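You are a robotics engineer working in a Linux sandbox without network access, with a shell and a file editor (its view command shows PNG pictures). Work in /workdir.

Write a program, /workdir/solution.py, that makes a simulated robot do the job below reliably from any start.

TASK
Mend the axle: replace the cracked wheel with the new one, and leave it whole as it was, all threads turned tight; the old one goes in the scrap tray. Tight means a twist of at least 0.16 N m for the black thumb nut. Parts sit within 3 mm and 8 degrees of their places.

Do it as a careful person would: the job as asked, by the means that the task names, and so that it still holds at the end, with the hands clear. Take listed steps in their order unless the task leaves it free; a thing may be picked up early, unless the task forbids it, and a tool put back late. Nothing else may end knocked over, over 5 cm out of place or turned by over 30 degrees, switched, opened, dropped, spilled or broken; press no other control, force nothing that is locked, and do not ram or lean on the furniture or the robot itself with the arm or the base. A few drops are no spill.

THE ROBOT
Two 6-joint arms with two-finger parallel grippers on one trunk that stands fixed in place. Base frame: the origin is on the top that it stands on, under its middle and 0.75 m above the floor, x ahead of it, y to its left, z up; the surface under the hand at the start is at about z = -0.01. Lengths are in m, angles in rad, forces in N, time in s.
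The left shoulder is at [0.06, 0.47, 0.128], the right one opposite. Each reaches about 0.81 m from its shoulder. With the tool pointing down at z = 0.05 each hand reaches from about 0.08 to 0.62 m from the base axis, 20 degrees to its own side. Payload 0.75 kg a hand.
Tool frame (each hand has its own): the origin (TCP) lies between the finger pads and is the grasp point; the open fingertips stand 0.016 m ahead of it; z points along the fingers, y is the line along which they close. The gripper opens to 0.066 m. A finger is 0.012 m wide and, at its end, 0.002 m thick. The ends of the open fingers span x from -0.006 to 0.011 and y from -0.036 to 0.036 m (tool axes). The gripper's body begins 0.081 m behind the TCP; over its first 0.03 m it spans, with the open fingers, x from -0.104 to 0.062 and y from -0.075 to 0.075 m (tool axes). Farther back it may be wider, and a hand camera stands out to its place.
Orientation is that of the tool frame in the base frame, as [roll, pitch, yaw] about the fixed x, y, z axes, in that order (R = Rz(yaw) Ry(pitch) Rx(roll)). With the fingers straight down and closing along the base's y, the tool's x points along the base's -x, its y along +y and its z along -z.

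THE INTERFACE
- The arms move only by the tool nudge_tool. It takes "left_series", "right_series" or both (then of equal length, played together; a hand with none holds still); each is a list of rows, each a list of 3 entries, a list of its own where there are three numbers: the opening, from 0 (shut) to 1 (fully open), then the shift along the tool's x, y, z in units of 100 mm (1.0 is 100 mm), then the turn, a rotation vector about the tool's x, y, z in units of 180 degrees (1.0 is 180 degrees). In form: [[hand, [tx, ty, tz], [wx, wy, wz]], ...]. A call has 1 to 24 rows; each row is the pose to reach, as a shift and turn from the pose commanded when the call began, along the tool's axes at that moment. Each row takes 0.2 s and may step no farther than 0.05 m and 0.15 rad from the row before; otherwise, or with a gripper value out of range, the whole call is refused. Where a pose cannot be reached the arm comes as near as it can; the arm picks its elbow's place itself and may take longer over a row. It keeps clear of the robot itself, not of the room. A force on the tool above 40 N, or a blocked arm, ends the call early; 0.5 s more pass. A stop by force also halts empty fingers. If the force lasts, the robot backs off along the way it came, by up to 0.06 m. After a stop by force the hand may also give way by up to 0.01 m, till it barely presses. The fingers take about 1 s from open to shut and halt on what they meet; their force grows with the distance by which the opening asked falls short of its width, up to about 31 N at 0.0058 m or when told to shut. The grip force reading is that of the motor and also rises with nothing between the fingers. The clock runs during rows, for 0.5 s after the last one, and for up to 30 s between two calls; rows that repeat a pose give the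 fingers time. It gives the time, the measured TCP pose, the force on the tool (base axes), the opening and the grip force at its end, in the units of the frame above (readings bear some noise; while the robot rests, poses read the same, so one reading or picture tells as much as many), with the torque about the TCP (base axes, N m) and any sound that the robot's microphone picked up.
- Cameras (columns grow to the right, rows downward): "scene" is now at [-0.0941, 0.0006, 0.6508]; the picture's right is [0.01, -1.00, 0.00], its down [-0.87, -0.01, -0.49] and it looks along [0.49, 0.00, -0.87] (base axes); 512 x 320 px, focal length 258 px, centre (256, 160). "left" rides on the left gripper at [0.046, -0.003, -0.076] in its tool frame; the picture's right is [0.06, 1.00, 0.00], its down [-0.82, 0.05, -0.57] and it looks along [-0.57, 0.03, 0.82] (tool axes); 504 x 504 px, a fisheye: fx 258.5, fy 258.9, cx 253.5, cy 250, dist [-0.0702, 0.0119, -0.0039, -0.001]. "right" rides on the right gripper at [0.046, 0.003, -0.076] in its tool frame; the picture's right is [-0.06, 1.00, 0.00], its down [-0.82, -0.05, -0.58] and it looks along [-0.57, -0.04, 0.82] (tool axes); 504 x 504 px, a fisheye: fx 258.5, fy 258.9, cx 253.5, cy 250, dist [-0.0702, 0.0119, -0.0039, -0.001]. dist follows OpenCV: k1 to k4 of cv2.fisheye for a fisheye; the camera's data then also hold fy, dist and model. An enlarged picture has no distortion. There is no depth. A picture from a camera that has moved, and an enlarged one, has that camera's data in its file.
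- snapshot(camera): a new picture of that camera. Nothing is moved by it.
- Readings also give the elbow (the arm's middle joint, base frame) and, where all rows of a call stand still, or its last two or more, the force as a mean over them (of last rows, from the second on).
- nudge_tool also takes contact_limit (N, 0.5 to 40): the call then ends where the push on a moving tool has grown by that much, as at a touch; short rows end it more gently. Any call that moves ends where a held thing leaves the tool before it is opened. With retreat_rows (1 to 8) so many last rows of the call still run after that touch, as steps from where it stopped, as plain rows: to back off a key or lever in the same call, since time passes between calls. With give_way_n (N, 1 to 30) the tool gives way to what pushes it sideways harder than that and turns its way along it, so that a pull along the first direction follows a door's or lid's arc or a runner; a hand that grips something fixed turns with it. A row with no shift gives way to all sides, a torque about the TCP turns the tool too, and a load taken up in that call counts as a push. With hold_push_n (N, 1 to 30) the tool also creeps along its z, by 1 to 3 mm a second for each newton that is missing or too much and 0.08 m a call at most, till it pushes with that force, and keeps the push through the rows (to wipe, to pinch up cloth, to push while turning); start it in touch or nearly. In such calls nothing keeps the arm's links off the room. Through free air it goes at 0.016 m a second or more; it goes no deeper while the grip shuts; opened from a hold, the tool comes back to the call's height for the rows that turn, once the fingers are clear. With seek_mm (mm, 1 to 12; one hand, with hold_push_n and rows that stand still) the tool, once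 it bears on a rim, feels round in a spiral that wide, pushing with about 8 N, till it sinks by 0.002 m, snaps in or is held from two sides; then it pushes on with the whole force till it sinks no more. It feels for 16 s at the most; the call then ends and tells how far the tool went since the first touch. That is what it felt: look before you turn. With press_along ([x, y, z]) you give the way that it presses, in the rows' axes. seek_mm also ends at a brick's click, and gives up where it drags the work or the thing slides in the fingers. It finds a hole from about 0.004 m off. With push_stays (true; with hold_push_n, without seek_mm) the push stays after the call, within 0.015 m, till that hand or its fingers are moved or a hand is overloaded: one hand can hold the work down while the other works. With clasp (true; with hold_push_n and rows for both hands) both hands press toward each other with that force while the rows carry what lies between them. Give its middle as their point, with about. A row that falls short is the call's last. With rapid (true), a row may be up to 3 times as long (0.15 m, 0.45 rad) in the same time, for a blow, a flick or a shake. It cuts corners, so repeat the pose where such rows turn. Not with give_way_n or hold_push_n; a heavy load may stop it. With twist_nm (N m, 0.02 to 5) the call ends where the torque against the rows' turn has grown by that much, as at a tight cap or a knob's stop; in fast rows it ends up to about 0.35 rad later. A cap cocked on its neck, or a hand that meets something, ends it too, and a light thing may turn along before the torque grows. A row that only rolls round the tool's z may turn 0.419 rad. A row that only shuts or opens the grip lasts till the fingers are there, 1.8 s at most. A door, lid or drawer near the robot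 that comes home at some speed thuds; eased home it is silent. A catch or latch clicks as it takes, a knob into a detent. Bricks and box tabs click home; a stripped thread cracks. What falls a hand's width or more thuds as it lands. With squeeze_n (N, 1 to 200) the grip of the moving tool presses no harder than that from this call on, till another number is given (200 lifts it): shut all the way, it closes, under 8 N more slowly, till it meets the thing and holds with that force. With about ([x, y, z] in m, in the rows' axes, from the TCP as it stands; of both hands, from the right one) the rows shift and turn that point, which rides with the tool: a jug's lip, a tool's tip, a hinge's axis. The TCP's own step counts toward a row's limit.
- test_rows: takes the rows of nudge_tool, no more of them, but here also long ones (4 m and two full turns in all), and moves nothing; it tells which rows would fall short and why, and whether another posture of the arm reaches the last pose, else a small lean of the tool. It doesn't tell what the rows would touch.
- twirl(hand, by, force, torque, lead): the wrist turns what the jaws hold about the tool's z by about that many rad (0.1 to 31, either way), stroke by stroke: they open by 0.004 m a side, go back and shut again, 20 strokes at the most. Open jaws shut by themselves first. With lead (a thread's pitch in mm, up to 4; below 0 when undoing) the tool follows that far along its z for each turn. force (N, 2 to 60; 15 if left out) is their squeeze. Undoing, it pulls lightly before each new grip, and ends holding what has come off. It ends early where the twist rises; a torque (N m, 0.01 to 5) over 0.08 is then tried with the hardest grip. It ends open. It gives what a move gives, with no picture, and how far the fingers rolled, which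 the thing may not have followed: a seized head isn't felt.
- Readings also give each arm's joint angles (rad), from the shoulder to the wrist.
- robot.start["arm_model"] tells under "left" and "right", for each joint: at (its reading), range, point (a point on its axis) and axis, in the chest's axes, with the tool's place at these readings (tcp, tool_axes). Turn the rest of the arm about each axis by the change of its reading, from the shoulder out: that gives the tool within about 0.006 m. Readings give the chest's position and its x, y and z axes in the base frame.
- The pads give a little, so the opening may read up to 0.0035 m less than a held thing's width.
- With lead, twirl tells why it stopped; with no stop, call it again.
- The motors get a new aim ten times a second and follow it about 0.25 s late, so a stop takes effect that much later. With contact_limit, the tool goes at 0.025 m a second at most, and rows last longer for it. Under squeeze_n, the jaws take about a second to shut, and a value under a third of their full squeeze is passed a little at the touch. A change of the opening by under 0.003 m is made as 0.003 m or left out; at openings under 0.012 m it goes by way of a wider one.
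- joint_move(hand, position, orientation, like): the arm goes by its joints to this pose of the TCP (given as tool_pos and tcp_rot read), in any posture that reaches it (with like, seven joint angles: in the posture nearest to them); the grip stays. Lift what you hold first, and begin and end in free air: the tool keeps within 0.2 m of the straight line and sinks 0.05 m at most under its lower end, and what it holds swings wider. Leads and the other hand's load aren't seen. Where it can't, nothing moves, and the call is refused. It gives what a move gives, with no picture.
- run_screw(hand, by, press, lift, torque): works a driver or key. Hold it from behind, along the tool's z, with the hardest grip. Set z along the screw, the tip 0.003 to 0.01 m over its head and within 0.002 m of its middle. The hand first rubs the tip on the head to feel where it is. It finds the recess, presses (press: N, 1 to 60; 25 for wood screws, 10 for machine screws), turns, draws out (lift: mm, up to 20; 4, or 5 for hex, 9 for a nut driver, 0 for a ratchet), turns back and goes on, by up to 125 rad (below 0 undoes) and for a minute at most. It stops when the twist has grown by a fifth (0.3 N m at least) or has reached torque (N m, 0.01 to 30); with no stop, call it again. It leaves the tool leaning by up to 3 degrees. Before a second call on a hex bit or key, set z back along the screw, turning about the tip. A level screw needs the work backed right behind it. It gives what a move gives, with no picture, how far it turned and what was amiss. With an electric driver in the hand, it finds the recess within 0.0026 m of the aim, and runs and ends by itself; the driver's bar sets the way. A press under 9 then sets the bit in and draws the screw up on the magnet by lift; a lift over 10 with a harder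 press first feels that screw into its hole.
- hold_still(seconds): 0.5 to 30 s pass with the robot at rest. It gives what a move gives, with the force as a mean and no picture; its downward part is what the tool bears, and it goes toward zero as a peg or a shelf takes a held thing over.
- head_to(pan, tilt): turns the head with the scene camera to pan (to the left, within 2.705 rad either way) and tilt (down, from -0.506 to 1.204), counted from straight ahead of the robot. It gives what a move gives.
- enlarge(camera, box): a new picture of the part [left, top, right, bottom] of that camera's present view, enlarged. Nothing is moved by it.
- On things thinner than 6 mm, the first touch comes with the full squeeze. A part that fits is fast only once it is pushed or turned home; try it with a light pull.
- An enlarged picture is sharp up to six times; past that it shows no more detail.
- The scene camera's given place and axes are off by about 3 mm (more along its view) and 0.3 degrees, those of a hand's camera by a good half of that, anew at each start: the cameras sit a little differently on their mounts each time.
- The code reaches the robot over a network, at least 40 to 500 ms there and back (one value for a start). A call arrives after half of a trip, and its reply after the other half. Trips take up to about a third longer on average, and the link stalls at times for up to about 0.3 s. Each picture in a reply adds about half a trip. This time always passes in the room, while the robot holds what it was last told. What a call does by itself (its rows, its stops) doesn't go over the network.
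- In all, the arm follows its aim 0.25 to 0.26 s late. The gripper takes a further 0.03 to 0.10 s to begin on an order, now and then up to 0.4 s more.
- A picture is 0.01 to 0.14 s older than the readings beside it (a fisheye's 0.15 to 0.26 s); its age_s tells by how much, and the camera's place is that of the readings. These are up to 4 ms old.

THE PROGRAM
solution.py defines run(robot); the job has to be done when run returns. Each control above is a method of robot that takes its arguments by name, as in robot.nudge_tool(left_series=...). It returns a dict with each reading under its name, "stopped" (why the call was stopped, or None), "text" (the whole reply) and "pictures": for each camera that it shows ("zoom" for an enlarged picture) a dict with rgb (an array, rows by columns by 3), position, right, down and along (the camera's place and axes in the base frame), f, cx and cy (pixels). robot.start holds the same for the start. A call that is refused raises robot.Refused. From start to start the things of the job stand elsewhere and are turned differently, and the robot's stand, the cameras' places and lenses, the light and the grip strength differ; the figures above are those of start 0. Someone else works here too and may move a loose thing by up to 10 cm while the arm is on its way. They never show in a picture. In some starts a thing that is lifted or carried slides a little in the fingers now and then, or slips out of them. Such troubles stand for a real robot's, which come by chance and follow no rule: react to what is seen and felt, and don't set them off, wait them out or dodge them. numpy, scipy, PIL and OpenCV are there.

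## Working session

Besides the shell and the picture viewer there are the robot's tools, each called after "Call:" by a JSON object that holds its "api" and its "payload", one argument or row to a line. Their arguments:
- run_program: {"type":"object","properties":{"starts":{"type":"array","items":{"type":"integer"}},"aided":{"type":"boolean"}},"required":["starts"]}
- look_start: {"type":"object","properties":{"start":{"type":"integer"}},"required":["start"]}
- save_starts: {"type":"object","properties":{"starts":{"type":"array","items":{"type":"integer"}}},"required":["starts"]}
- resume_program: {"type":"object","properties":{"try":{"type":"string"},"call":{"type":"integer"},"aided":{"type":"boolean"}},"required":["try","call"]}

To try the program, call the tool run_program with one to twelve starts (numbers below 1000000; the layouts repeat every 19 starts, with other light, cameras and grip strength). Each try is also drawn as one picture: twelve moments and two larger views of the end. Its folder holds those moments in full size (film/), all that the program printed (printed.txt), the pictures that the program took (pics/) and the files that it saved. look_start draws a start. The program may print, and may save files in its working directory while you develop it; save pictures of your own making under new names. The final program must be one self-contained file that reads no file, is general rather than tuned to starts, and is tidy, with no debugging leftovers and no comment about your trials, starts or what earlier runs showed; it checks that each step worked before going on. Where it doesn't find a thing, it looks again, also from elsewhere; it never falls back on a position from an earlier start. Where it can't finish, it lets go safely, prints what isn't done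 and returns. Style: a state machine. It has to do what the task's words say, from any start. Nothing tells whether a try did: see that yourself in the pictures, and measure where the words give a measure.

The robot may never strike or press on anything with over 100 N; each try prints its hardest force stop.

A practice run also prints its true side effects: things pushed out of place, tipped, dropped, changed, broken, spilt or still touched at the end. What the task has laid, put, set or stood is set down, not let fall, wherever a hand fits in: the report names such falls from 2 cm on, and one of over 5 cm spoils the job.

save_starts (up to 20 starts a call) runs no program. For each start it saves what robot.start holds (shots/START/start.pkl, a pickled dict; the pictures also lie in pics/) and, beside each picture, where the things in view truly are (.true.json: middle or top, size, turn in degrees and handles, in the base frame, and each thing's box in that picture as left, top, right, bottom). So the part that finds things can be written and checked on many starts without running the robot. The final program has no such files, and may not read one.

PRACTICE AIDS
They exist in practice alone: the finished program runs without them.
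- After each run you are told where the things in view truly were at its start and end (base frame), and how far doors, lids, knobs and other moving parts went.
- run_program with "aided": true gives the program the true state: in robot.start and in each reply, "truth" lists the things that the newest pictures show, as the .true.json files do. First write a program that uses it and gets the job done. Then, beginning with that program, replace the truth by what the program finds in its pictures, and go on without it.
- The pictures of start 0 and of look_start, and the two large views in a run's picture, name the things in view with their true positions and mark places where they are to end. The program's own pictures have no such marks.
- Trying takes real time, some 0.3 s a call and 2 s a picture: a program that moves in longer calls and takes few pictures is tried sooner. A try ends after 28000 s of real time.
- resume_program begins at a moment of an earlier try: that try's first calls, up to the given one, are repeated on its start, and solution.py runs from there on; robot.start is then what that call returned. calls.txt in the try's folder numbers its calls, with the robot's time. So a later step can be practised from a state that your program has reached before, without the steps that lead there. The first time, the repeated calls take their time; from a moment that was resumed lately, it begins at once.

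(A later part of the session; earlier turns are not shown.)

View /workdir/view/a.png

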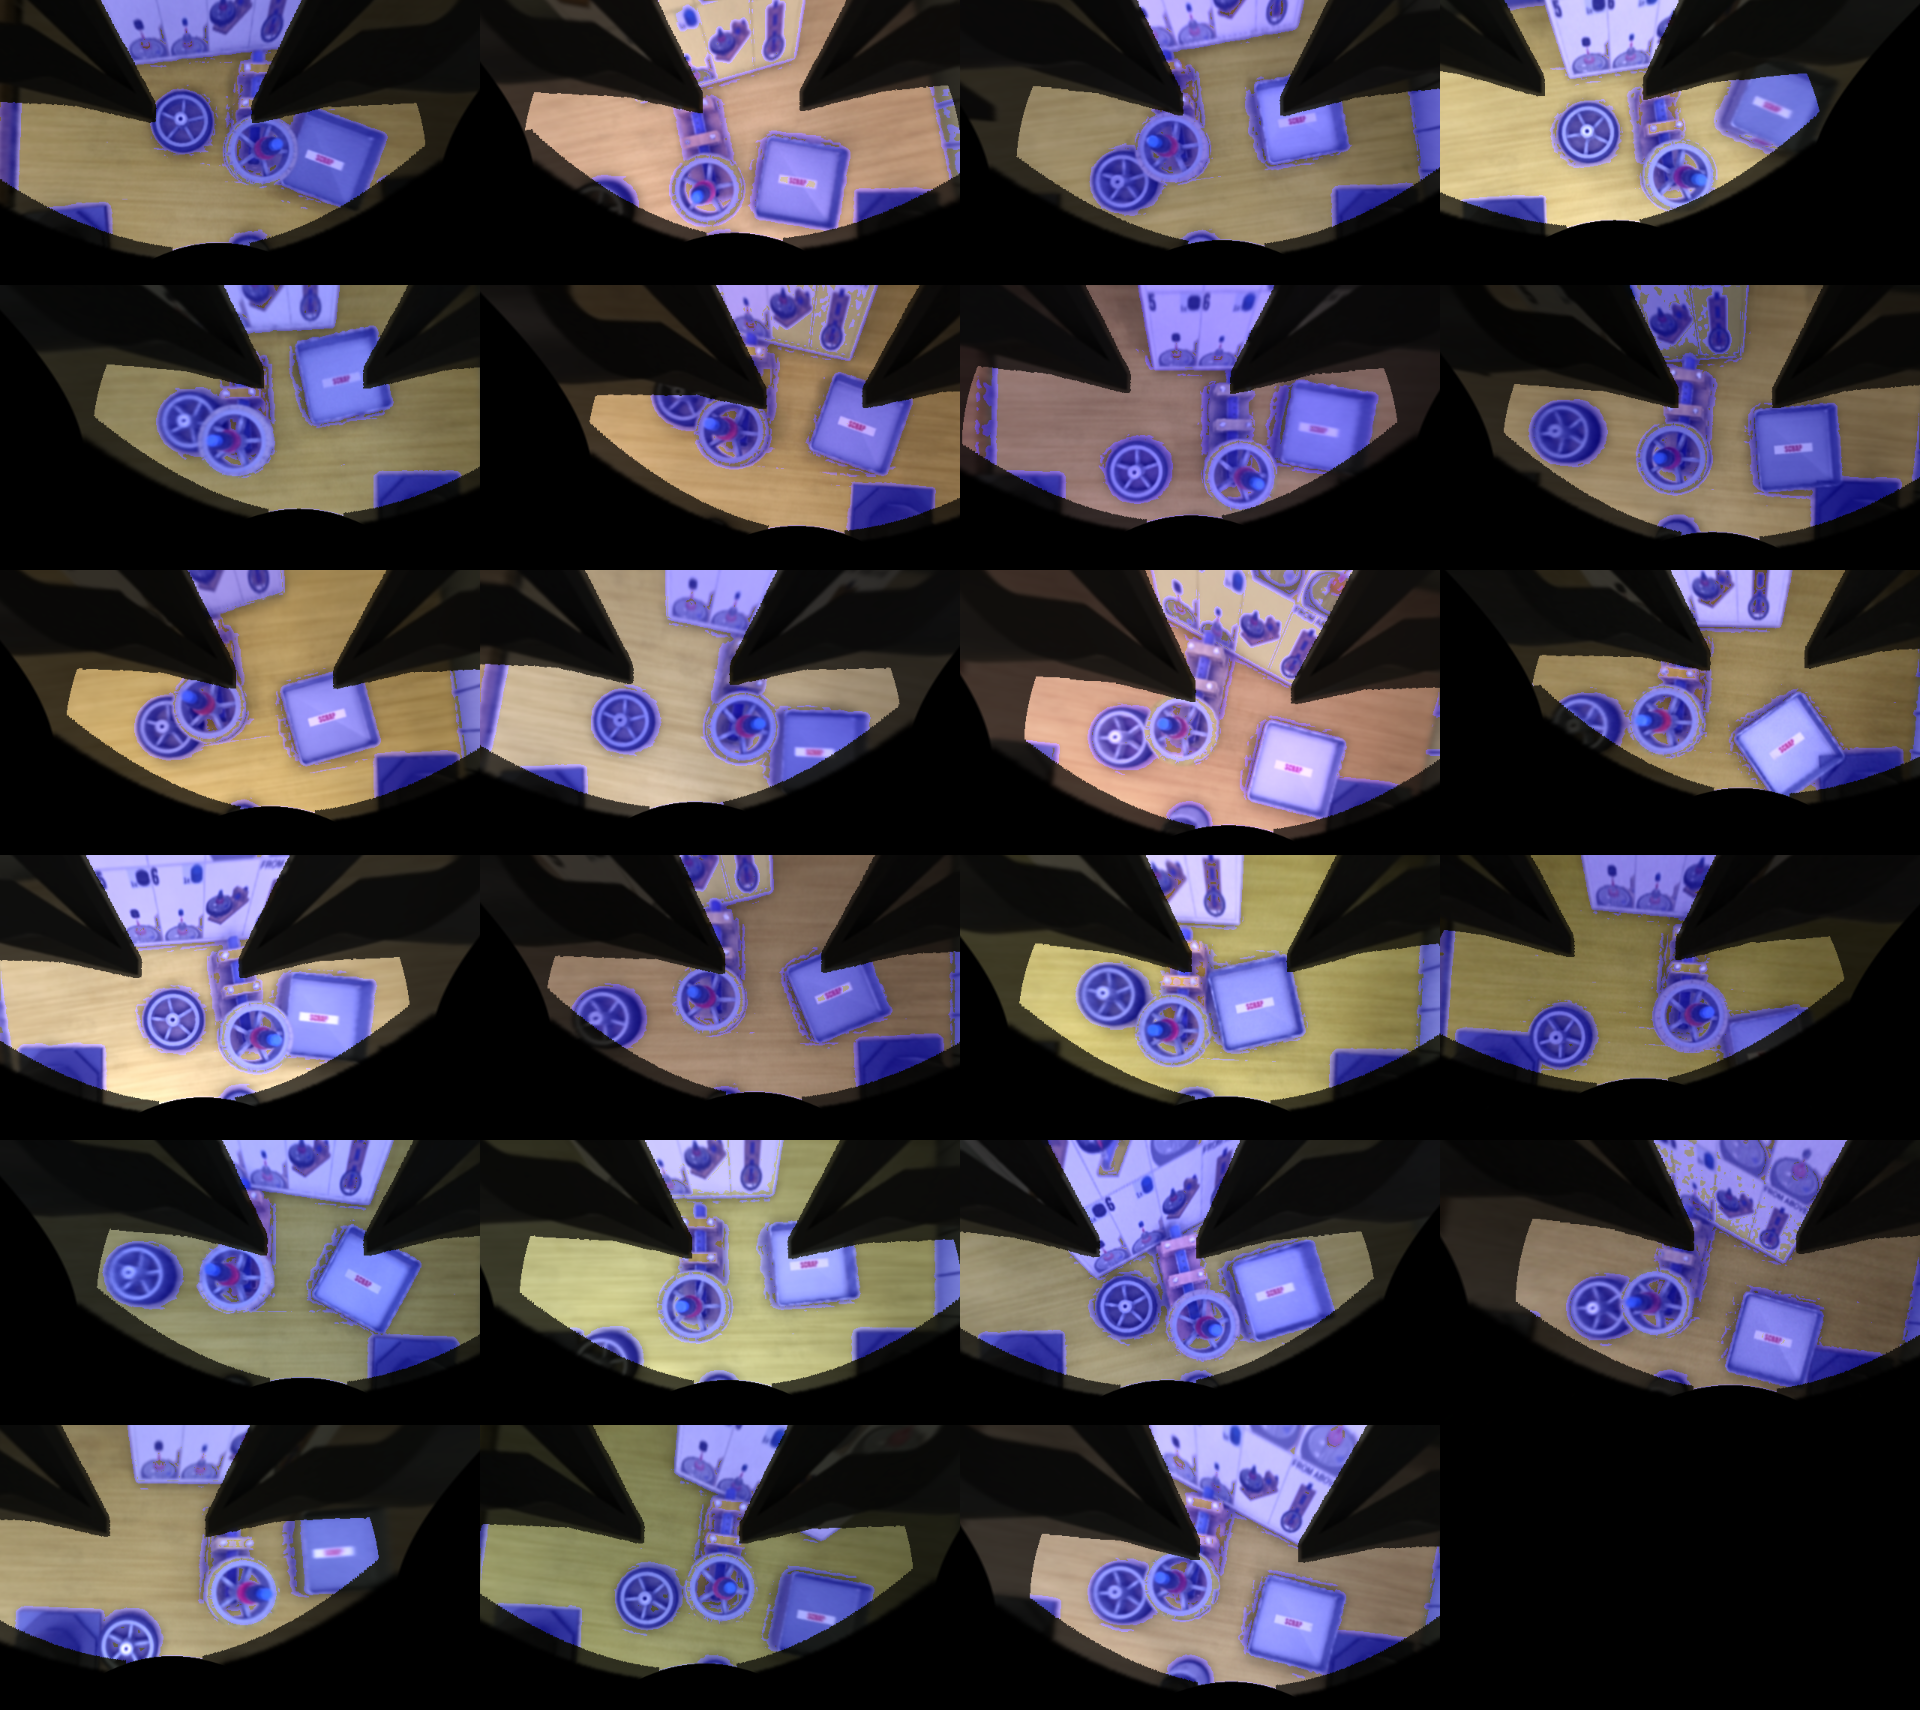

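```bash
cd /workdir && ls src dev runs && wc -l src/*.py && cat src/a_head.py src/b_shapes.py
```

```text
dev:
ana.py
base.py
e1.py
e2.py
e3.py
e4.py
e5.py
e6.py
e7.py
e8.py
e9.py
geo.py
hooks.py
kin.py
mont.py
pv.py
util.py
vis.py

runs:
002_start10
004_start0
005_start0
006_start15
006_start34
007_start13
008_start13
009_start13
010_start13
011_start13
012_start13
013_start13
014_start13
015_start13
016_start13
017_start13
018_start13
019_start13
020_start13

src:
a_head.py
b_shapes.py
c_vision.py
d_arm.py
   46 src/a_head.py
   36 src/b_shapes.py
  307 src/c_vision.py
  261 src/d_arm.py
  650 total
"""Mend the axle: take off cap, thumb nut, spacer and dust shield, swap the wheel, and put them back.

Every part is round, so each is located by fitting its circles to the edges in a hand camera's
picture. Each arm first calibrates its joint and camera errors against the assembled axle.
A state machine then works through the steps; each state checks its result before the next begins.
"""
from dataclasses import dataclass

import cv2
import numpy as np
from scipy.optimize import least_squares
from scipy.spatial.transform import Rotation

MM = 1e-3
UP = np.array([0.0, 0.0, 1.0])
FLAT = np.array([1.0, 1.0, 0.0])
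FINGERS_DOWN = np.diag([-1.0, 1.0, -1.0])
FULL_OPENING = 0.066
FINGERTIP = 0.016


def unit(v):
    return v / np.maximum(np.linalg.norm(v, axis=-1, keepdims=True), 1e-12)


def rotation(vector):
    return cv2.Rodrigues(np.asarray(vector, float))[0]


def rotation_vector(matrix):
    return Rotation.from_matrix(matrix).as_rotvec()


def turn_between(a, b):
    cross = np.cross(a, b)
    return rotation(unit(cross) * np.arctan2(np.linalg.norm(cross), a @ b))


def flat_distance(a, b):
    return np.linalg.norm((np.asarray(a) - b)[..., :2], axis=-1)


class Trouble(Exception):
    """A step did not work out."""


# ---------------------------------------------------------------------------------------------
# Shapes, in mm along and round a part's axis, counted from its underside


@dataclass(frozen=True)
class Shape:
    rings: tuple = ()   # circular edges: radius, height
    walls: tuple = ()   # cylinders whose sides show: radius, from, to
    solids: tuple = ()  # tubes that hide what is behind them: inner, outer, from, to

    def __add__(self, other):
        return Shape(self.rings + other.rings, self.walls + other.walls, self.solids + other.solids)

    def raised(self, by):
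        return Shape(tuple((r, h + by) for r, h in self.rings),
                     tuple((r, a + by, b + by) for r, a, b in self.walls),
                     tuple((q, r, a + by, b + by) for q, r, a, b in self.solids))


WHEEL_SHAPE = Shape(((55.8, 26.9), (64.55, 27), (55.8, 1), (16.1, 41.5), (5.7, 42)), ((16, 24, 41),),
                    ((0, 15.6, 0, 42), (55.8, 64.5, 1, 26.9), (65, 71, 3, 25), (65, 75, 7, 20)))
SHIELD_SHAPE = Shape(((21, 0.5), (20.9, 8.5), (4.5, 7.8)), ((21, 1, 8),), ((4.5, 20.6, 0.5, 7.8), (6, 20.4, 7, 9)))
SPACER_SHAPE = Shape(((10, 0.6), (9.4, 10), (5.7, 10)), ((10, 1, 9),), ((0, 10, 0.6, 9.4),))
NUT_SHAPE = Shape(((15.7, 0), (15.7, 14), (4.35, 14)), ((15.9, 1, 13),), ((0, 15.6, 0.3, 14),))
CAP_SHAPE = Shape(((9, 0.3), (9.05, 12), (6, 15)), ((9, 1, 11),), ((0, 8.9, 0, 12), (0, 5.9, 12, 15)))
AXLE_SHAPE = Shape(((11, 0), (3, 92), (4, 90.3)), ((4, 2, 89),), ((0, 3.9, 0, 90.3), (0, 3.2, 90, 92)))
STACK_SHAPE = (AXLE_SHAPE + WHEEL_SHAPE + SHIELD_SHAPE.raised(42) + SPACER_SHAPE.raised(51.2)
               + NUT_SHAPE.raised(61.3) + CAP_SHAPE.raised(81))

# A finger as its hand's camera sees it, in the tool's axes with y counted from the pad.
FINGER = np.array([(-60, 8, -72), (-26, 6.5, -54), (-13.4, 3.28, -18.6), (-1.25, -0.14, 15), (8.8, -0.03, 15.4),
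                   (8.35, 1.89, 15.85), (15.3, 17.04, -18.6), (32, 13, -54), (35, 80, -54), (-60, 80, -72)]) * MM
FINGER_EDGES = ((2, 16), (3, 6), (5, 16))   # its sharp edges: first corner, number of samples
TIPS = np.array([3.8, 0.0, 15.5]) * MM      # the middle between the fingertips
```

```bash
cd /workdir && cat src/c_vision.py
```

```text
# ---------------------------------------------------------------------------------------------
# Pictures


class Camera:
    """A pinhole or fisheye camera at a place in the base frame."""

    def __init__(self, data, position, axes):
        self.position, self.axes = position, axes
        self.focal = np.array([data['f'], data.get('fy', data['f'])])
        self.centre = np.array([data['cx'], data['cy']]) - 0.5
        self.distortion = data['dist'] if data.get('model') == 'fisheye' else None

    def _bend(self, angle):
        square, k = angle * angle, self.distortion
        return angle * (1 + square * (k[0] + square * (k[1] + square * (k[2] + square * k[3]))))

    def project(self, points):
        local = (points - self.position) @ self.axes.T
        if self.distortion is None:
            scale = 1 / np.maximum(local[..., 2], 1e-4)
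        else:
            off = np.maximum(np.hypot(local[..., 0], local[..., 1]), 1e-9)
            scale = self._bend(np.minimum(np.arctan2(off, local[..., 2]), 1.4)) / off
        return self.centre + self.focal * local[..., :2] * scale[..., None]

    def ray(self, pixels):
        plane = (np.asarray(pixels, float) - self.centre) / self.focal
        if self.distortion is None:
            return unit(np.concatenate([plane, np.ones_like(plane[..., :1])], -1)) @ self.axes
        angles = np.linspace(0, 1.4, 400)
        angle = np.interp(np.linalg.norm(plane, axis=-1, keepdims=True), self._bend(angles), angles)
        return np.concatenate([unit(plane) * np.sin(angle), np.cos(angle)], -1) @ self.axes

    def on_level(self, pixels, height):
        ray = self.ray(pixels)
        return self.position + ray * (height - self.position[2]) / np.minimum(ray[..., 2:], -1e-3)


class View(Camera):
    """A picture with its camera; `clear` marks the pixels that the robot's own hand leaves free."""

    def __init__(self, data, position, axes, clear=None):
        super().__init__(data, position, axes)
        self.image = cv2.GaussianBlur(np.asarray(data['rgb'], np.float32), (0, 0), 1.0)
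        self.clear = np.ones(self.image.shape[:2], np.float32) if clear is None else clear


def sample(image, pixels):
    grid = np.clip(pixels, -1e4, 1e4).reshape(-1, pixels.shape[-2], 2).astype(np.float32)
    values = cv2.remap(image, grid[..., 0], grid[..., 1], cv2.INTER_LINEAR)
    return values.reshape(pixels.shape[:-1] + image.shape[2:])


@dataclass
class Sighting:
    base: np.ndarray    # middle of the underside
    axis: np.ndarray
    quality: float      # share of the expected outline that shows as an edge


def outline(camera, shape, base, axis, spacing=4.0):
    """Points and tangents of the edges of a shape that the camera can see."""
    toward = camera.position - base
    x = unit(toward - axis * (toward @ axis) + 1e-9)
    frame = np.array([x, np.cross(axis, x), axis])
    eye = frame @ toward / MM
    step = spacing * np.linalg.norm(eye) / camera.focal[0]
    points, tangents = [], []
    for radius, height in shape.rings:
        count = int(np.clip(2 * np.pi * radius / step, 24, 160))
        a = (np.arange(count) + 0.5) * 2 * np.pi / count
        points.append(np.c_[radius * np.cos(a), radius * np.sin(a), np.full(count, height)])
        tangents.append(np.c_[-np.sin(a), np.cos(a), np.zeros(count)])
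    for radius, low, high in shape.walls:
        if eye[0] > 1.05 * radius:
            a = np.arccos(radius / eye[0])
            count = int(np.clip((high - low) * unit(eye)[0] / step, 1, 60))
            heights = low + (high - low) * (np.arange(count) + 0.5) / count
            for side in (a, -a):
                points.append(np.c_[np.tile([radius * np.cos(side), radius * np.sin(side)], (count, 1)), heights])
                tangents.append(np.tile(UP, (count, 1)))
    points, tangents = np.vstack(points), np.vstack(tangents)
    sight = eye - points
    nearest = -(points * sight)[:, :2].sum(1) / np.maximum((sight[:, :2] ** 2).sum(1), 1e-9)

    def radius_at(t):
        return np.linalg.norm((points + sight * t[:, None])[:, :2], axis=1)

    seen, margin = np.ones(len(points), bool), 0.25
    for inner, outer, low, high in shape.solids:
        ends = (np.array([[low + margin], [high - margin]]) - points[:, 2]) / (sight[:, 2] + 1e-9)
        enter, leave = np.maximum(ends.min(0), 0), ends.max(0)
        seen &= ~((leave > enter) & (radius_at(np.clip(nearest, enter, leave)) < outer - margin)
                  & (np.maximum(radius_at(enter), radius_at(leave)) > inner + margin))
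    return base + points[seen] @ frame * MM, tangents[seen] @ frame, frame


def outline_pixels(camera, points, tangents):
    pixels = camera.project(points)
    along = unit(camera.project(points + 1e-4 * tangents) - pixels)
    return pixels, along, along[:, ::-1] * [1, -1]


def nearest_edges(view, pixels, along, across, reach):
    """For each outline pixel: the offset of the likeliest edge, its weight, and whether it is in clear view."""
    steps = np.arange(-reach - 1, reach + 1.01, 0.5)
    lines = pixels[:, None] + across[:, None] * steps[:, None]
    profile = sum(sample(view.image, lines + along[:, None] * shift) for shift in (-1.5, 0, 1.5)) / 3
    clear = sample(view.clear, lines).min(1) > 0.99
    slope, steps = np.linalg.norm(profile[:, 2:] - profile[:, :-2], axis=2), steps[1:-1]
    inner = slope[:, 1:-1]
    peaks = (inner >= slope[:, :-2]) & (inner > slope[:, 2:])
    score = peaks * inner / (inner + 6) * np.exp(-0.5 * (steps[1:-1] / (0.6 * reach)) ** 2)
    rows, best = np.arange(len(pixels)), score.argmax(1) + 1
    before, top, after = slope[rows, best - 1], slope[rows, best], slope[rows, best + 1]
    offset = steps[best] + 0.25 * (before - after) / np.minimum(before - 2 * top + after, -1e-6)
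    weight = clear * peaks.any(1) * top ** 2 / (top ** 2 + 16)
    return np.clip(offset, -reach, reach), weight, clear


def fit_shape(view, shape, base, axis, reaches=(8, 6, 4, 3, 2, 2), shift_sd=0.02, tilt_sd=0.1):
    """Move and tilt a shape until its outline lies on the picture's edges."""
    first_base, first_axis, quality = base, axis, 0.0
    prior = 1 / np.r_[np.broadcast_to(shift_sd, 3), tilt_sd, tilt_sd] ** 2
    for reach in reaches:
        points, tangents, frame = outline(view, shape, base, axis)
        if len(points) < 8:
            return Sighting(base, axis, 0.0)
        pixels, along, across = outline_pixels(view, points, tangents)
        offset, weight, clear = nearest_edges(view, pixels, along, across, reach)
        motions = list(np.eye(3)) + [np.cross(pivot, points - base) for pivot in frame[:2]]
        effect = np.stack([((view.project(points + 1e-5 * m) - pixels) * across).sum(1) for m in motions], 1) / 1e-5
        way_back = np.r_[first_base - base, frame[:2] @ np.cross(axis, first_axis)]
        change = np.zeros(5)
        for scale in np.maximum(0.5, 0.5 * reach * 0.75 ** np.arange(6)):
            trust = weight / (1 + ((offset - effect @ change) / scale) ** 2) ** 2
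            change = np.linalg.solve(effect.T @ (effect * trust[:, None]) + np.diag(prior),
                                     effect.T @ (trust * offset) + prior * way_back)
        base, axis = base + change[:3], rotation(change[3:] @ frame[:2]) @ axis
        close = max(1.0, 0.3 * MM * view.focal[0] / np.linalg.norm(base - view.position))
        quality = weight[np.abs(offset - effect @ change) < close].sum() / max(clear.sum(), 0.4 * len(clear))
    return Sighting(base, axis, quality)


def fit_near(view, shape, base, axis, within, **options):
    """Slide the outline over the picture by up to `within` metres, then fit it where it matches best."""
    points, tangents, _ = outline(view, shape, base, axis, 8.0)
    pixels, _, across = outline_pixels(view, points, tangents)
    middle = points.mean(0)
    reach = within * view.focal[0] / np.linalg.norm(middle - view.position)
    step = max(1.5, reach / 25)
    smooth = cv2.GaussianBlur(view.image, (0, 0), 0.5 * step)
    slopes = [cv2.Sobel(smooth, -1, *d) * view.clear[..., None] * step / 16 for d in ((1, 0), (0, 1))]
    line = np.arange(-reach, reach + step, step)
    shifts = np.stack(np.meshgrid(line, line), -1).reshape(-1, 2)
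    trial = pixels + shifts[:, None]
    strength = np.linalg.norm(sum(sample(s, trial) * across[:, [i]].astype(np.float32)
                                  for i, s in enumerate(slopes)), axis=2)
    score = (strength / (strength + 4)).mean(1)
    found, pixel = [], view.project(middle)
    for _ in range(3):
        shift = shifts[score.argmax()]
        score[np.linalg.norm(shifts - shift, axis=1) < 2.5 * step] = 0
        moved = base + view.on_level(pixel + shift, middle[2]) - middle
        found.append(fit_shape(view, shape, moved, axis, **options))
    return max(found, key=lambda sighting: sighting.quality)


def finger_corners(width):
    return [(FINGER + [0, width / 2, 0]) * [1, side, 1] for side in (1, -1)]


def clear_of_hand(camera, size, width):
    """Mask of the pixels beside the hand, for a camera given in the tool's frame."""
    clear = np.ones(size, np.uint8)
    for corners in finger_corners(width):
        border = np.linspace(corners, np.roll(corners, -1, 0), 12, axis=1).reshape(-1, 3)
        cv2.fillPoly(clear, [np.round(camera.project(border)).astype(np.int32)], 0)
    if camera.distortion is not None:
        rays = camera.ray(np.indices(size)[::-1].transpose(1, 2, 0))
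        clear[(rays[..., 2] < 0.25) | (rays @ camera.axes[2] < 0.47)] = 0
    return cv2.erode(clear, np.ones((7, 7))).astype(np.float32)


def fit_fingers(view, width):
    """How far a hand camera, given in the tool's frame, sits off its place, and how well its fingers fit then."""
    edges = [(np.linspace(corners[i], corners[i + 1], count + 2)[1:-1], unit(corners[i + 1] - corners[i]))
             for corners in finger_corners(width) for i, count in FINGER_EDGES]
    points = np.vstack([line for line, _ in edges])
    tangents = np.vstack([np.broadcast_to(tangent, line.shape) for line, tangent in edges])
    shifts = (np.indices((13, 13, 13)).reshape(3, -1).T - 6) * MM
    trial, across = view.project(points - shifts[:, None]), outline_pixels(view, points, tangents)[2]
    brightness = np.log(view.image.sum(2) + 30)
    contrast = np.abs(sample(brightness, trial + 3 * across) - sample(brightness, trial - 3 * across))
    shift, quality = shifts[np.minimum(contrast, 0.7).sum(1).argmax()], 0.0
    for reach in (6, 4, 2, 2):
        pixels, along, across = outline_pixels(view, points - shift, tangents)
        offset, weight, _ = nearest_edges(view, pixels, along, across, reach)
        fit = least_squares(lambda x: (((view.project(points - x) - pixels) * across).sum(1) - offset) * weight,
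                            shift, loss='cauchy', f_scale=reach / 4, x_scale=MM)
        shift, quality = fit.x, (weight * (np.abs(fit.fun) < 0.8)).mean()
    return shift, quality


def blueness(image):
    r, g, b = np.moveaxis(image, -1, 0)
    return ((b - r) / (b + r + 20) > 0.25) & (g > 1.15 * r)


def redness(image):
    r, g, b = np.moveaxis(image, -1, 0)
    return (r - np.maximum(g, b)) / (r + 15) > 0.45


def blobs(mask, least):
    """Middles of a mask's patches, largest first."""
    _, _, stats, middles = cv2.connectedComponentsWithStats(mask.astype(np.uint8))
    areas = stats[1:, cv2.CC_STAT_AREA]
    return [middles[1 + i] for i in np.argsort(-areas) if areas[i] >= least]


def find_stack(view, table):
    """The assembled axle, sought from its blue cap; `table` is the rough height of the table."""
    best = Sighting(np.zeros(3), UP, 0.0)
    for pixel in blobs(blueness(view.image) * view.clear, 25)[:3]:
        cap = view.on_level(pixel, table + 0.149)
        if np.linalg.norm(cap - view.position) > 0.6:
            continue
        leaning = [(0, 0)] + [(t * np.cos(a), t * np.sin(a)) for t, n in ((0.05, 6), (0.1, 10))
                              for a in np.arange(n) * 2 * np.pi / n]
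        for lean in leaning:
            axis = unit(np.r_[lean, 1.0])
            found = fit_shape(view, STACK_SHAPE, cap - 0.089 * axis, axis, (12, 9, 6, 4, 3, 2, 2))
            best = max(best, found, key=lambda sighting: sighting.quality)
            if best.quality > 0.62:
                return best
    return best


CELL = 2 * MM
CORNER = np.array([-0.08, -0.64])
GRID = CORNER + np.indices((380, 640)).transpose(1, 2, 0) * CELL


class TopView:
    """A picture redrawn on the grid, as a level at some height looks from above."""

    def __init__(self, view, height):
        self.points = np.dstack([GRID, np.full(GRID.shape[:2], height)])
        pixels = view.project(self.points)
        self.image = sample(view.image, pixels)
        self.seen = (sample(view.clear, pixels) > 0.99) & (unit(view.position - self.points)[..., 2] > 0.55)
        shade = np.log(self.image + 25)
        dx, dy = cv2.Sobel(shade, -1, 0, 1) / 8, cv2.Sobel(shade, -1, 1, 0) / 8
        self.edges = np.sqrt((dx * dx + dy * dy).sum(2))
        weight = cv2.erode(self.seen.astype(np.float32), np.ones((3, 3))) / (self.edges ** 2 + 0.04 ** 2)
        self.grain = [(dx * dx - dy * dy).sum(2) * weight, 2 * (dx * dy).sum(2) * weight]

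    def match(self, points, directions):
        """For each cell, how well an outline round it (points, and the angles of their normals) lies on edges."""
        cells = np.round(points / CELL).astype(int)
        half, score = np.abs(cells).max(), 0
        for grain, wave in zip(self.grain, (np.cos, np.sin)):
            kernel = np.zeros((2 * half + 1,) * 2, np.float32)
            np.add.at(kernel, tuple((cells + half).T), wave(2 * directions) / len(cells))
            score = score + cv2.filter2D(grain, -1, kernel, borderType=cv2.BORDER_CONSTANT)
        return score

    def circles(self, radii, least=0.25, most=12):
        """The likeliest middles of concentric circles, best first."""
        angles = np.linspace(0, 2 * np.pi, 180, endpoint=False)
        ring = np.c_[np.cos(angles), np.sin(angles)]
        score = self.match(np.vstack([ring * radius for radius in radii]), np.tile(angles, len(radii)))
        for _ in range(most):
            best = np.unravel_index(score.argmax(), score.shape)
            if score[best] < least:
                break
            self.last = score[best]
            yield self.points[best]
            score[flat_distance(GRID, GRID[best]) < max(radii)] = 0

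    def square(self, half):
        """Middle, turn and score of the likeliest square."""
        side = np.c_[np.full(60, half), np.linspace(-0.85 * half, 0.85 * half, 60), np.zeros(60)]
        found = []
        for turn in np.linspace(0, np.pi / 2, 45, endpoint=False):
            angles = turn + np.arange(4) * np.pi / 2
            score = self.match(np.vstack([side @ rotation(UP * a).T for a in angles])[:, :2], np.repeat(angles, 60))
            best = np.unravel_index(score.argmax(), score.shape)
            found.append((self.points[best], turn, score[best]))
        return max(found, key=lambda entry: entry[2])

    def bare(self):
        """The cells that show nothing but the table's wood."""
        shade = np.log(cv2.GaussianBlur(self.image, (0, 0), 1.0) + 25)
        light = shade.mean(2)
        hue = shade - light[..., None]
        plain = self.seen & (self.edges < 0.05)
        warm = plain & (hue[..., 0] - hue[..., 2] > 0.12)
        if not warm.any():
            return warm
        wood = np.median(hue[warm], 0)
        return (plain & (np.linalg.norm(hue - wood, axis=2) < 0.5 * np.linalg.norm(wood))
                & (np.abs(light - np.median(light[warm])) < 0.45))
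```

```bash
cd /workdir && cat src/d_arm.py
```

```text
# ---------------------------------------------------------------------------------------------
# Arms


class Chain:
    """The kinematics of one arm, as its motors read them."""

    JOINTS = [0, 1, 3, 4, 5, 6]

    def __init__(self, start, side):
        model, chest = start['arm_model'][side], np.array(start['chest position'])
        self.zero = np.array(model['at'])[self.JOINTS]
        self.limits = np.array(model['range'])[self.JOINTS]
        self.points = np.array(model['point'])[self.JOINTS] + chest
        self.axes = unit(np.array(model['axis'])[self.JOINTS])
        self.tool = np.array(model['tcp']) + chest
        self.tool_axes = Rotation.from_matrix(np.array(model['tool_axes']).T).as_matrix()
        self.shoulder = self.points[1]

    def unfold(self, angles):
        """Tool position, tool axes and Jacobian at these joint angles."""
        turn, shift, axes, points = np.eye(3), np.zeros(3), [], []
        for axis, point, angle in zip(self.axes, self.points, angles - self.zero):
            axes.append(turn @ axis)
            points.append(turn @ point + shift)
            joint = rotation(axis * angle)
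            shift, turn = shift + turn @ (point - joint @ point), turn @ joint
        position = turn @ self.tool + shift
        return position, turn @ self.tool_axes, np.hstack([np.cross(axes, position - points), axes]).T

    def pose(self, angles):
        return self.unfold(angles)[:2]

    def solve(self, position, axes, angles):
        """Joint angles near the given ones that reach a pose, or None."""
        for _ in range(40):
            here, here_axes, jacobian = self.unfold(angles)
            miss = np.r_[position - here, rotation_vector(axes @ here_axes.T)]
            if np.abs(miss).max() < 1e-6:
                return angles
            step = np.linalg.solve(jacobian.T @ jacobian + 1e-7 * np.eye(6), jacobian.T @ miss)
            angles = angles + step * min(1, 0.3 / np.abs(step).max())
        return None


class Arm:
    """One arm with its hand camera. Poses are true ones: the readings with the calibrated errors put right."""

    # How far a joint's aim has to lead before friction lets the joint follow.
    LEAD = np.array([4.0, 7.5, 3.0, 0.5, 1.5, 2.5]) * 1e-3
    STIFFNESS = np.array([43, 265, 227, 78, 37, 10.0])    # N m per rad that a joint is held off its aim
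    # Expected size of the errors: joint zeros, sag of three joints, camera shift, camera turn.
    ERROR_SD = np.r_[[0.06] * 6, [0.03] * 3, [0.002] * 3, [0.004] * 3]

    def __init__(self, robot, side):
        self.robot, self.side = robot, side
        self.sign = 1 if side == 'left' else -1
        self.chain = Chain(robot.start, side)
        self.errors = np.zeros(len(self.ERROR_SD))
        self.opening = FULL_OPENING
        self.aim = self.chain.zero
        self.note(robot.start)
        self.lens = robot.start['pictures'][side]
        position, axes = self.chain.pose(self.angles)
        lens_axes = np.array([self.lens[key] for key in ('right', 'down', 'along')])
        self.mount = axes.T @ (self.lens['position'] - position)
        self.mount_axes = Rotation.from_matrix(lens_axes @ axes).as_matrix()
        self.tips_quality, self.tips_seen = -1.0, None
        self.find_fingers(self.lens)

    def note(self, reply):
        """Take the readings from a reply."""
        def read(name):
            return np.array(reply[f'{self.side}_{name}'])

        coarse = read('joint angles')[Chain.JOINTS]
        fine = self.chain.solve(read('tool_pos'), Rotation.from_euler('xyz', read('tcp_rot')).as_matrix(), coarse)
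        self.angles = coarse if fine is None else fine
        self.aim = np.clip(self.aim, self.angles - self.LEAD, self.angles + self.LEAD)
        self.width, self.force, self.moment = float(read('gripper_width')), read('ft_force'), read('moment')
        return reply

    def joint_errors(self, angles, errors):
        sagging = [1, 2, 4]
        offsets = errors[:6].copy()
        offsets[sagging] -= errors[6:9] * self.chain.unfold(angles)[2][2, sagging]
        return offsets

    def true_pose(self, angles, errors):
        return self.chain.pose(angles + self.joint_errors(angles, errors))

    def camera_pose(self, position, axes, errors):
        return position + axes @ (self.mount + errors[9:12]), self.mount_axes @ (axes @ rotation(errors[12:15])).T

    @property
    def pose(self):
        return self.true_pose(self.angles, self.errors)

    def angles_for(self, position, axes, near):
        """The readings at which the tool truly has this pose, or None if it is out of reach."""
        true = self.chain.solve(position, axes, near + self.errors[:6])
        if true is None:
            return None
        angles = true - self.joint_errors(true - self.joint_errors(true, self.errors), self.errors)
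        inside = np.all((angles > self.chain.limits[:, 0]) & (angles < self.chain.limits[:, 1]))
        return angles if inside else None

    def outward(self, point):
        return unit((point - self.chain.shoulder) * FLAT)

    def facing(self, point, lean=0.0, yaw=0.0):
        """Tool axes over a point: fingers down, leaning away from the shoulder, camera on the shoulder's side."""
        x, y, _ = self.outward(point)
        return rotation(UP * (np.arctan2(y, x) + yaw)) @ rotation([0, -lean, 0]) @ FINGERS_DOWN

    def play(self, aims, **options):
        """Send joint aims as rows of nudge_tool."""
        for first in range(0, len(aims), 24):
            origin, origin_axes = self.chain.pose(self.aim)
            rows = []
            for self.aim in aims[first:first + 24]:
                position, axes = self.chain.pose(self.aim)
                rows.append([self.opening / FULL_OPENING, (origin_axes.T @ (position - origin) / 0.1).tolist(),
                             (rotation_vector(origin_axes.T @ axes) / np.pi).tolist()])
            reply = self.note(self.robot.nudge_tool(**{f'{self.side}_series': rows}, **options))
            if reply['stopped']:
                break
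        return reply

    def move(self, position, axes=None, speed=0.1, **options):
        """Go along a straight line, each joint's aim leading by what its friction takes."""
        start, start_axes = self.pose
        turn = np.zeros(3) if axes is None else rotation_vector(axes @ start_axes.T)
        count = int(max(np.linalg.norm(position - start) / (0.2 * speed), np.linalg.norm(turn) / 0.08)) + 1
        angles, lead, aims = self.angles, self.aim - self.angles, []
        for t in np.arange(1, count + 1) / count:
            t = t * t * (3 - 2 * t)
            before = angles
            angles = self.angles_for(start + t * (position - start), rotation(t * turn) @ start_axes, before)
            if angles is None:
                raise Trouble(f'the {self.side} arm cannot reach {np.round(position, 3)}')
            change = angles - before
            lead = np.clip(lead + change * np.abs(change) / 1e-3, -self.LEAD, self.LEAD)
            aims.append(angles + lead)
        return self.play(aims, **options)

    def correct(self, miss, **options):
        """Shift by a little: up and down with the whole arm, sideways with the wrist, which sticks the least."""
        jacobian = self.chain.unfold(self.angles + self.errors[:6])[2]
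        change = np.linalg.solve(jacobian, np.r_[miss * UP, 0, 0, 0])
        change[3:5] += np.linalg.solve(jacobian[:2, 3:5], miss[:2])
        return self.play([self.aim + change], **options)

    def settle(self, position, axes, within=0.6 * MM, height=1.0 * MM, tries=12):
        """Move, and correct until the tool stands within the tolerances."""
        for _ in range(tries):
            here, here_axes = self.pose
            miss, turn = position - here, np.linalg.norm(rotation_vector(axes @ here_axes.T))
            if turn > 0.02 or np.linalg.norm(miss) > 5 * MM:
                self.move(position, axes)
            elif np.linalg.norm(miss[:2]) > within or abs(miss[2]) > height:
                self.correct(0.8 * miss)
            else:
                break

    def press(self, force):
        """Bear down by so many newtons more (or less), without pushing sideways."""
        jacobian = self.chain.unfold(self.angles + self.errors[:6])[2]
        change = -force * jacobian[2] / self.STIFFNESS
        return self.play(np.linspace(self.aim, self.aim + change, int(abs(force) / 5) + 2)[1:])

    def lower(self, position, step=2 * MM, push=3.0):
        """Step down to a position, keeping over it; False where something bears the tool before it is there."""
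        free, moving = [2.0, 2.0], True
        for _ in range(int((self.pose[0] - position)[2] / step) + 20):
            miss = position - self.pose[0]
            if miss[2] > -0.5 * MM:
                return True
            if moving or self.force[2] < np.median(free) - 2:
                self.correct(np.r_[0.7 * miss[:2], np.clip(miss[2], -step, -1.2 * MM)])
            elif self.force[2] < np.median(free) + push:
                self.press(1.5)
            else:
                break
            moving = (position - self.pose[0])[2] - miss[2] > 0.4 * MM
            if moving:
                free.append(self.force[2])
        return False

    def roll(self, angle, advance=0.0, step=0.4, **options):
        """Turn about the fingers' direction while advancing along it."""
        count = int(abs(angle) / step) + 1
        rows = [[self.opening / FULL_OPENING, [0, 0, advance * t / 0.1], [0, 0, angle * t / np.pi]]
                for t in np.linspace(0, 1, count + 1)[1:].tolist()]
        self.aim = self.aim - self.sign * angle * np.eye(6)[5]
        return self.note(self.robot.nudge_tool(**{f'{self.side}_series': rows}, **options))

    @property
    def rolled(self):
        """How far the hand is turned about the fingers' direction from the middle of its range."""
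        return float(-self.sign * self.angles[5])

    def set_opening(self, width, **options):
        self.opening = float(np.clip(width, 0, FULL_OPENING))
        return self.play([self.aim] * 3, **options)

    def view_of(self, picture):
        on_tool = Camera(picture, *self.camera_pose(np.zeros(3), np.eye(3), self.errors))
        clear = clear_of_hand(on_tool, picture['rgb'].shape[:2], self.width)
        return View(picture, *self.camera_pose(*self.pose, self.errors), clear)

    def find_fingers(self, picture):
        """Learn where the fingertips are for the camera, if this picture shows them better than those before."""
        shift, quality = fit_fingers(View(picture, self.mount, self.mount_axes), self.width)
        if quality > self.tips_quality:
            self.tips_quality, self.errors[9:12] = quality, shift
            self.tips_seen = self.mount_axes @ (TIPS - self.mount - shift)

    def look(self):
        return self.view_of(self.robot.snapshot(camera=self.side)['pictures'][self.side])

    def look_at(self, point, radius):
        """An enlarged picture of what lies within a radius of a point."""
        camera = Camera(self.lens, *self.camera_pose(*self.pose, self.errors))
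        half = np.clip(camera.focal[0] * radius / np.linalg.norm(point - camera.position), 42, 110)
        size = np.array(self.lens['rgb'].shape[1::-1])
        middle = np.clip(camera.project(point), half, size - half)
        box = [int(edge) for edge in np.r_[middle - half, middle + half]]
        return self.view_of(self.robot.enlarge(camera=self.side, box=box)['pictures']['zoom'])


def calibrate(records):
    """Fit the arms' errors so that all sightings of the axle agree; returns the axle's place.

    A record is an arm, its joint readings, and a point on the axle and its direction in the camera's frame.
    """
    arms = list(dict.fromkeys(record[0] for record in records))
    scale = np.r_[[0.01] * 3, np.tile(Arm.ERROR_SD, len(arms))]

    def unpack(x):
        return x[:3], dict(zip(arms, x[3:].reshape(len(arms), -1)))

    def misses(x):
        place, errors = unpack(x)
        rows = [x[3:] / scale[3:]]
        for arm in arms:
            eye, eye_axes = arm.camera_pose(np.zeros(3), np.eye(3), errors[arm])
            rows.append((eye + arm.tips_seen @ eye_axes - TIPS) / (0.2 * MM))
        for arm, angles, point, axis in records:
            eye, eye_axes = arm.camera_pose(*arm.true_pose(angles, errors[arm]), errors[arm])
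            rows += [(eye + point @ eye_axes - place) / (0.4 * MM), (axis @ eye_axes)[:2] / 0.003]
        return np.concatenate(rows)

    guess = np.concatenate([np.zeros(3)] + [arm.errors for arm in arms])
    guess[:3] = misses(guess)[-5:-2] * 0.4 * MM
    place, errors = unpack(least_squares(misses, guess, x_scale=scale, loss='soft_l1', f_scale=2, ftol=1e-5).x)
    for arm in arms:
        arm.errors = errors[arm]
    return place
```

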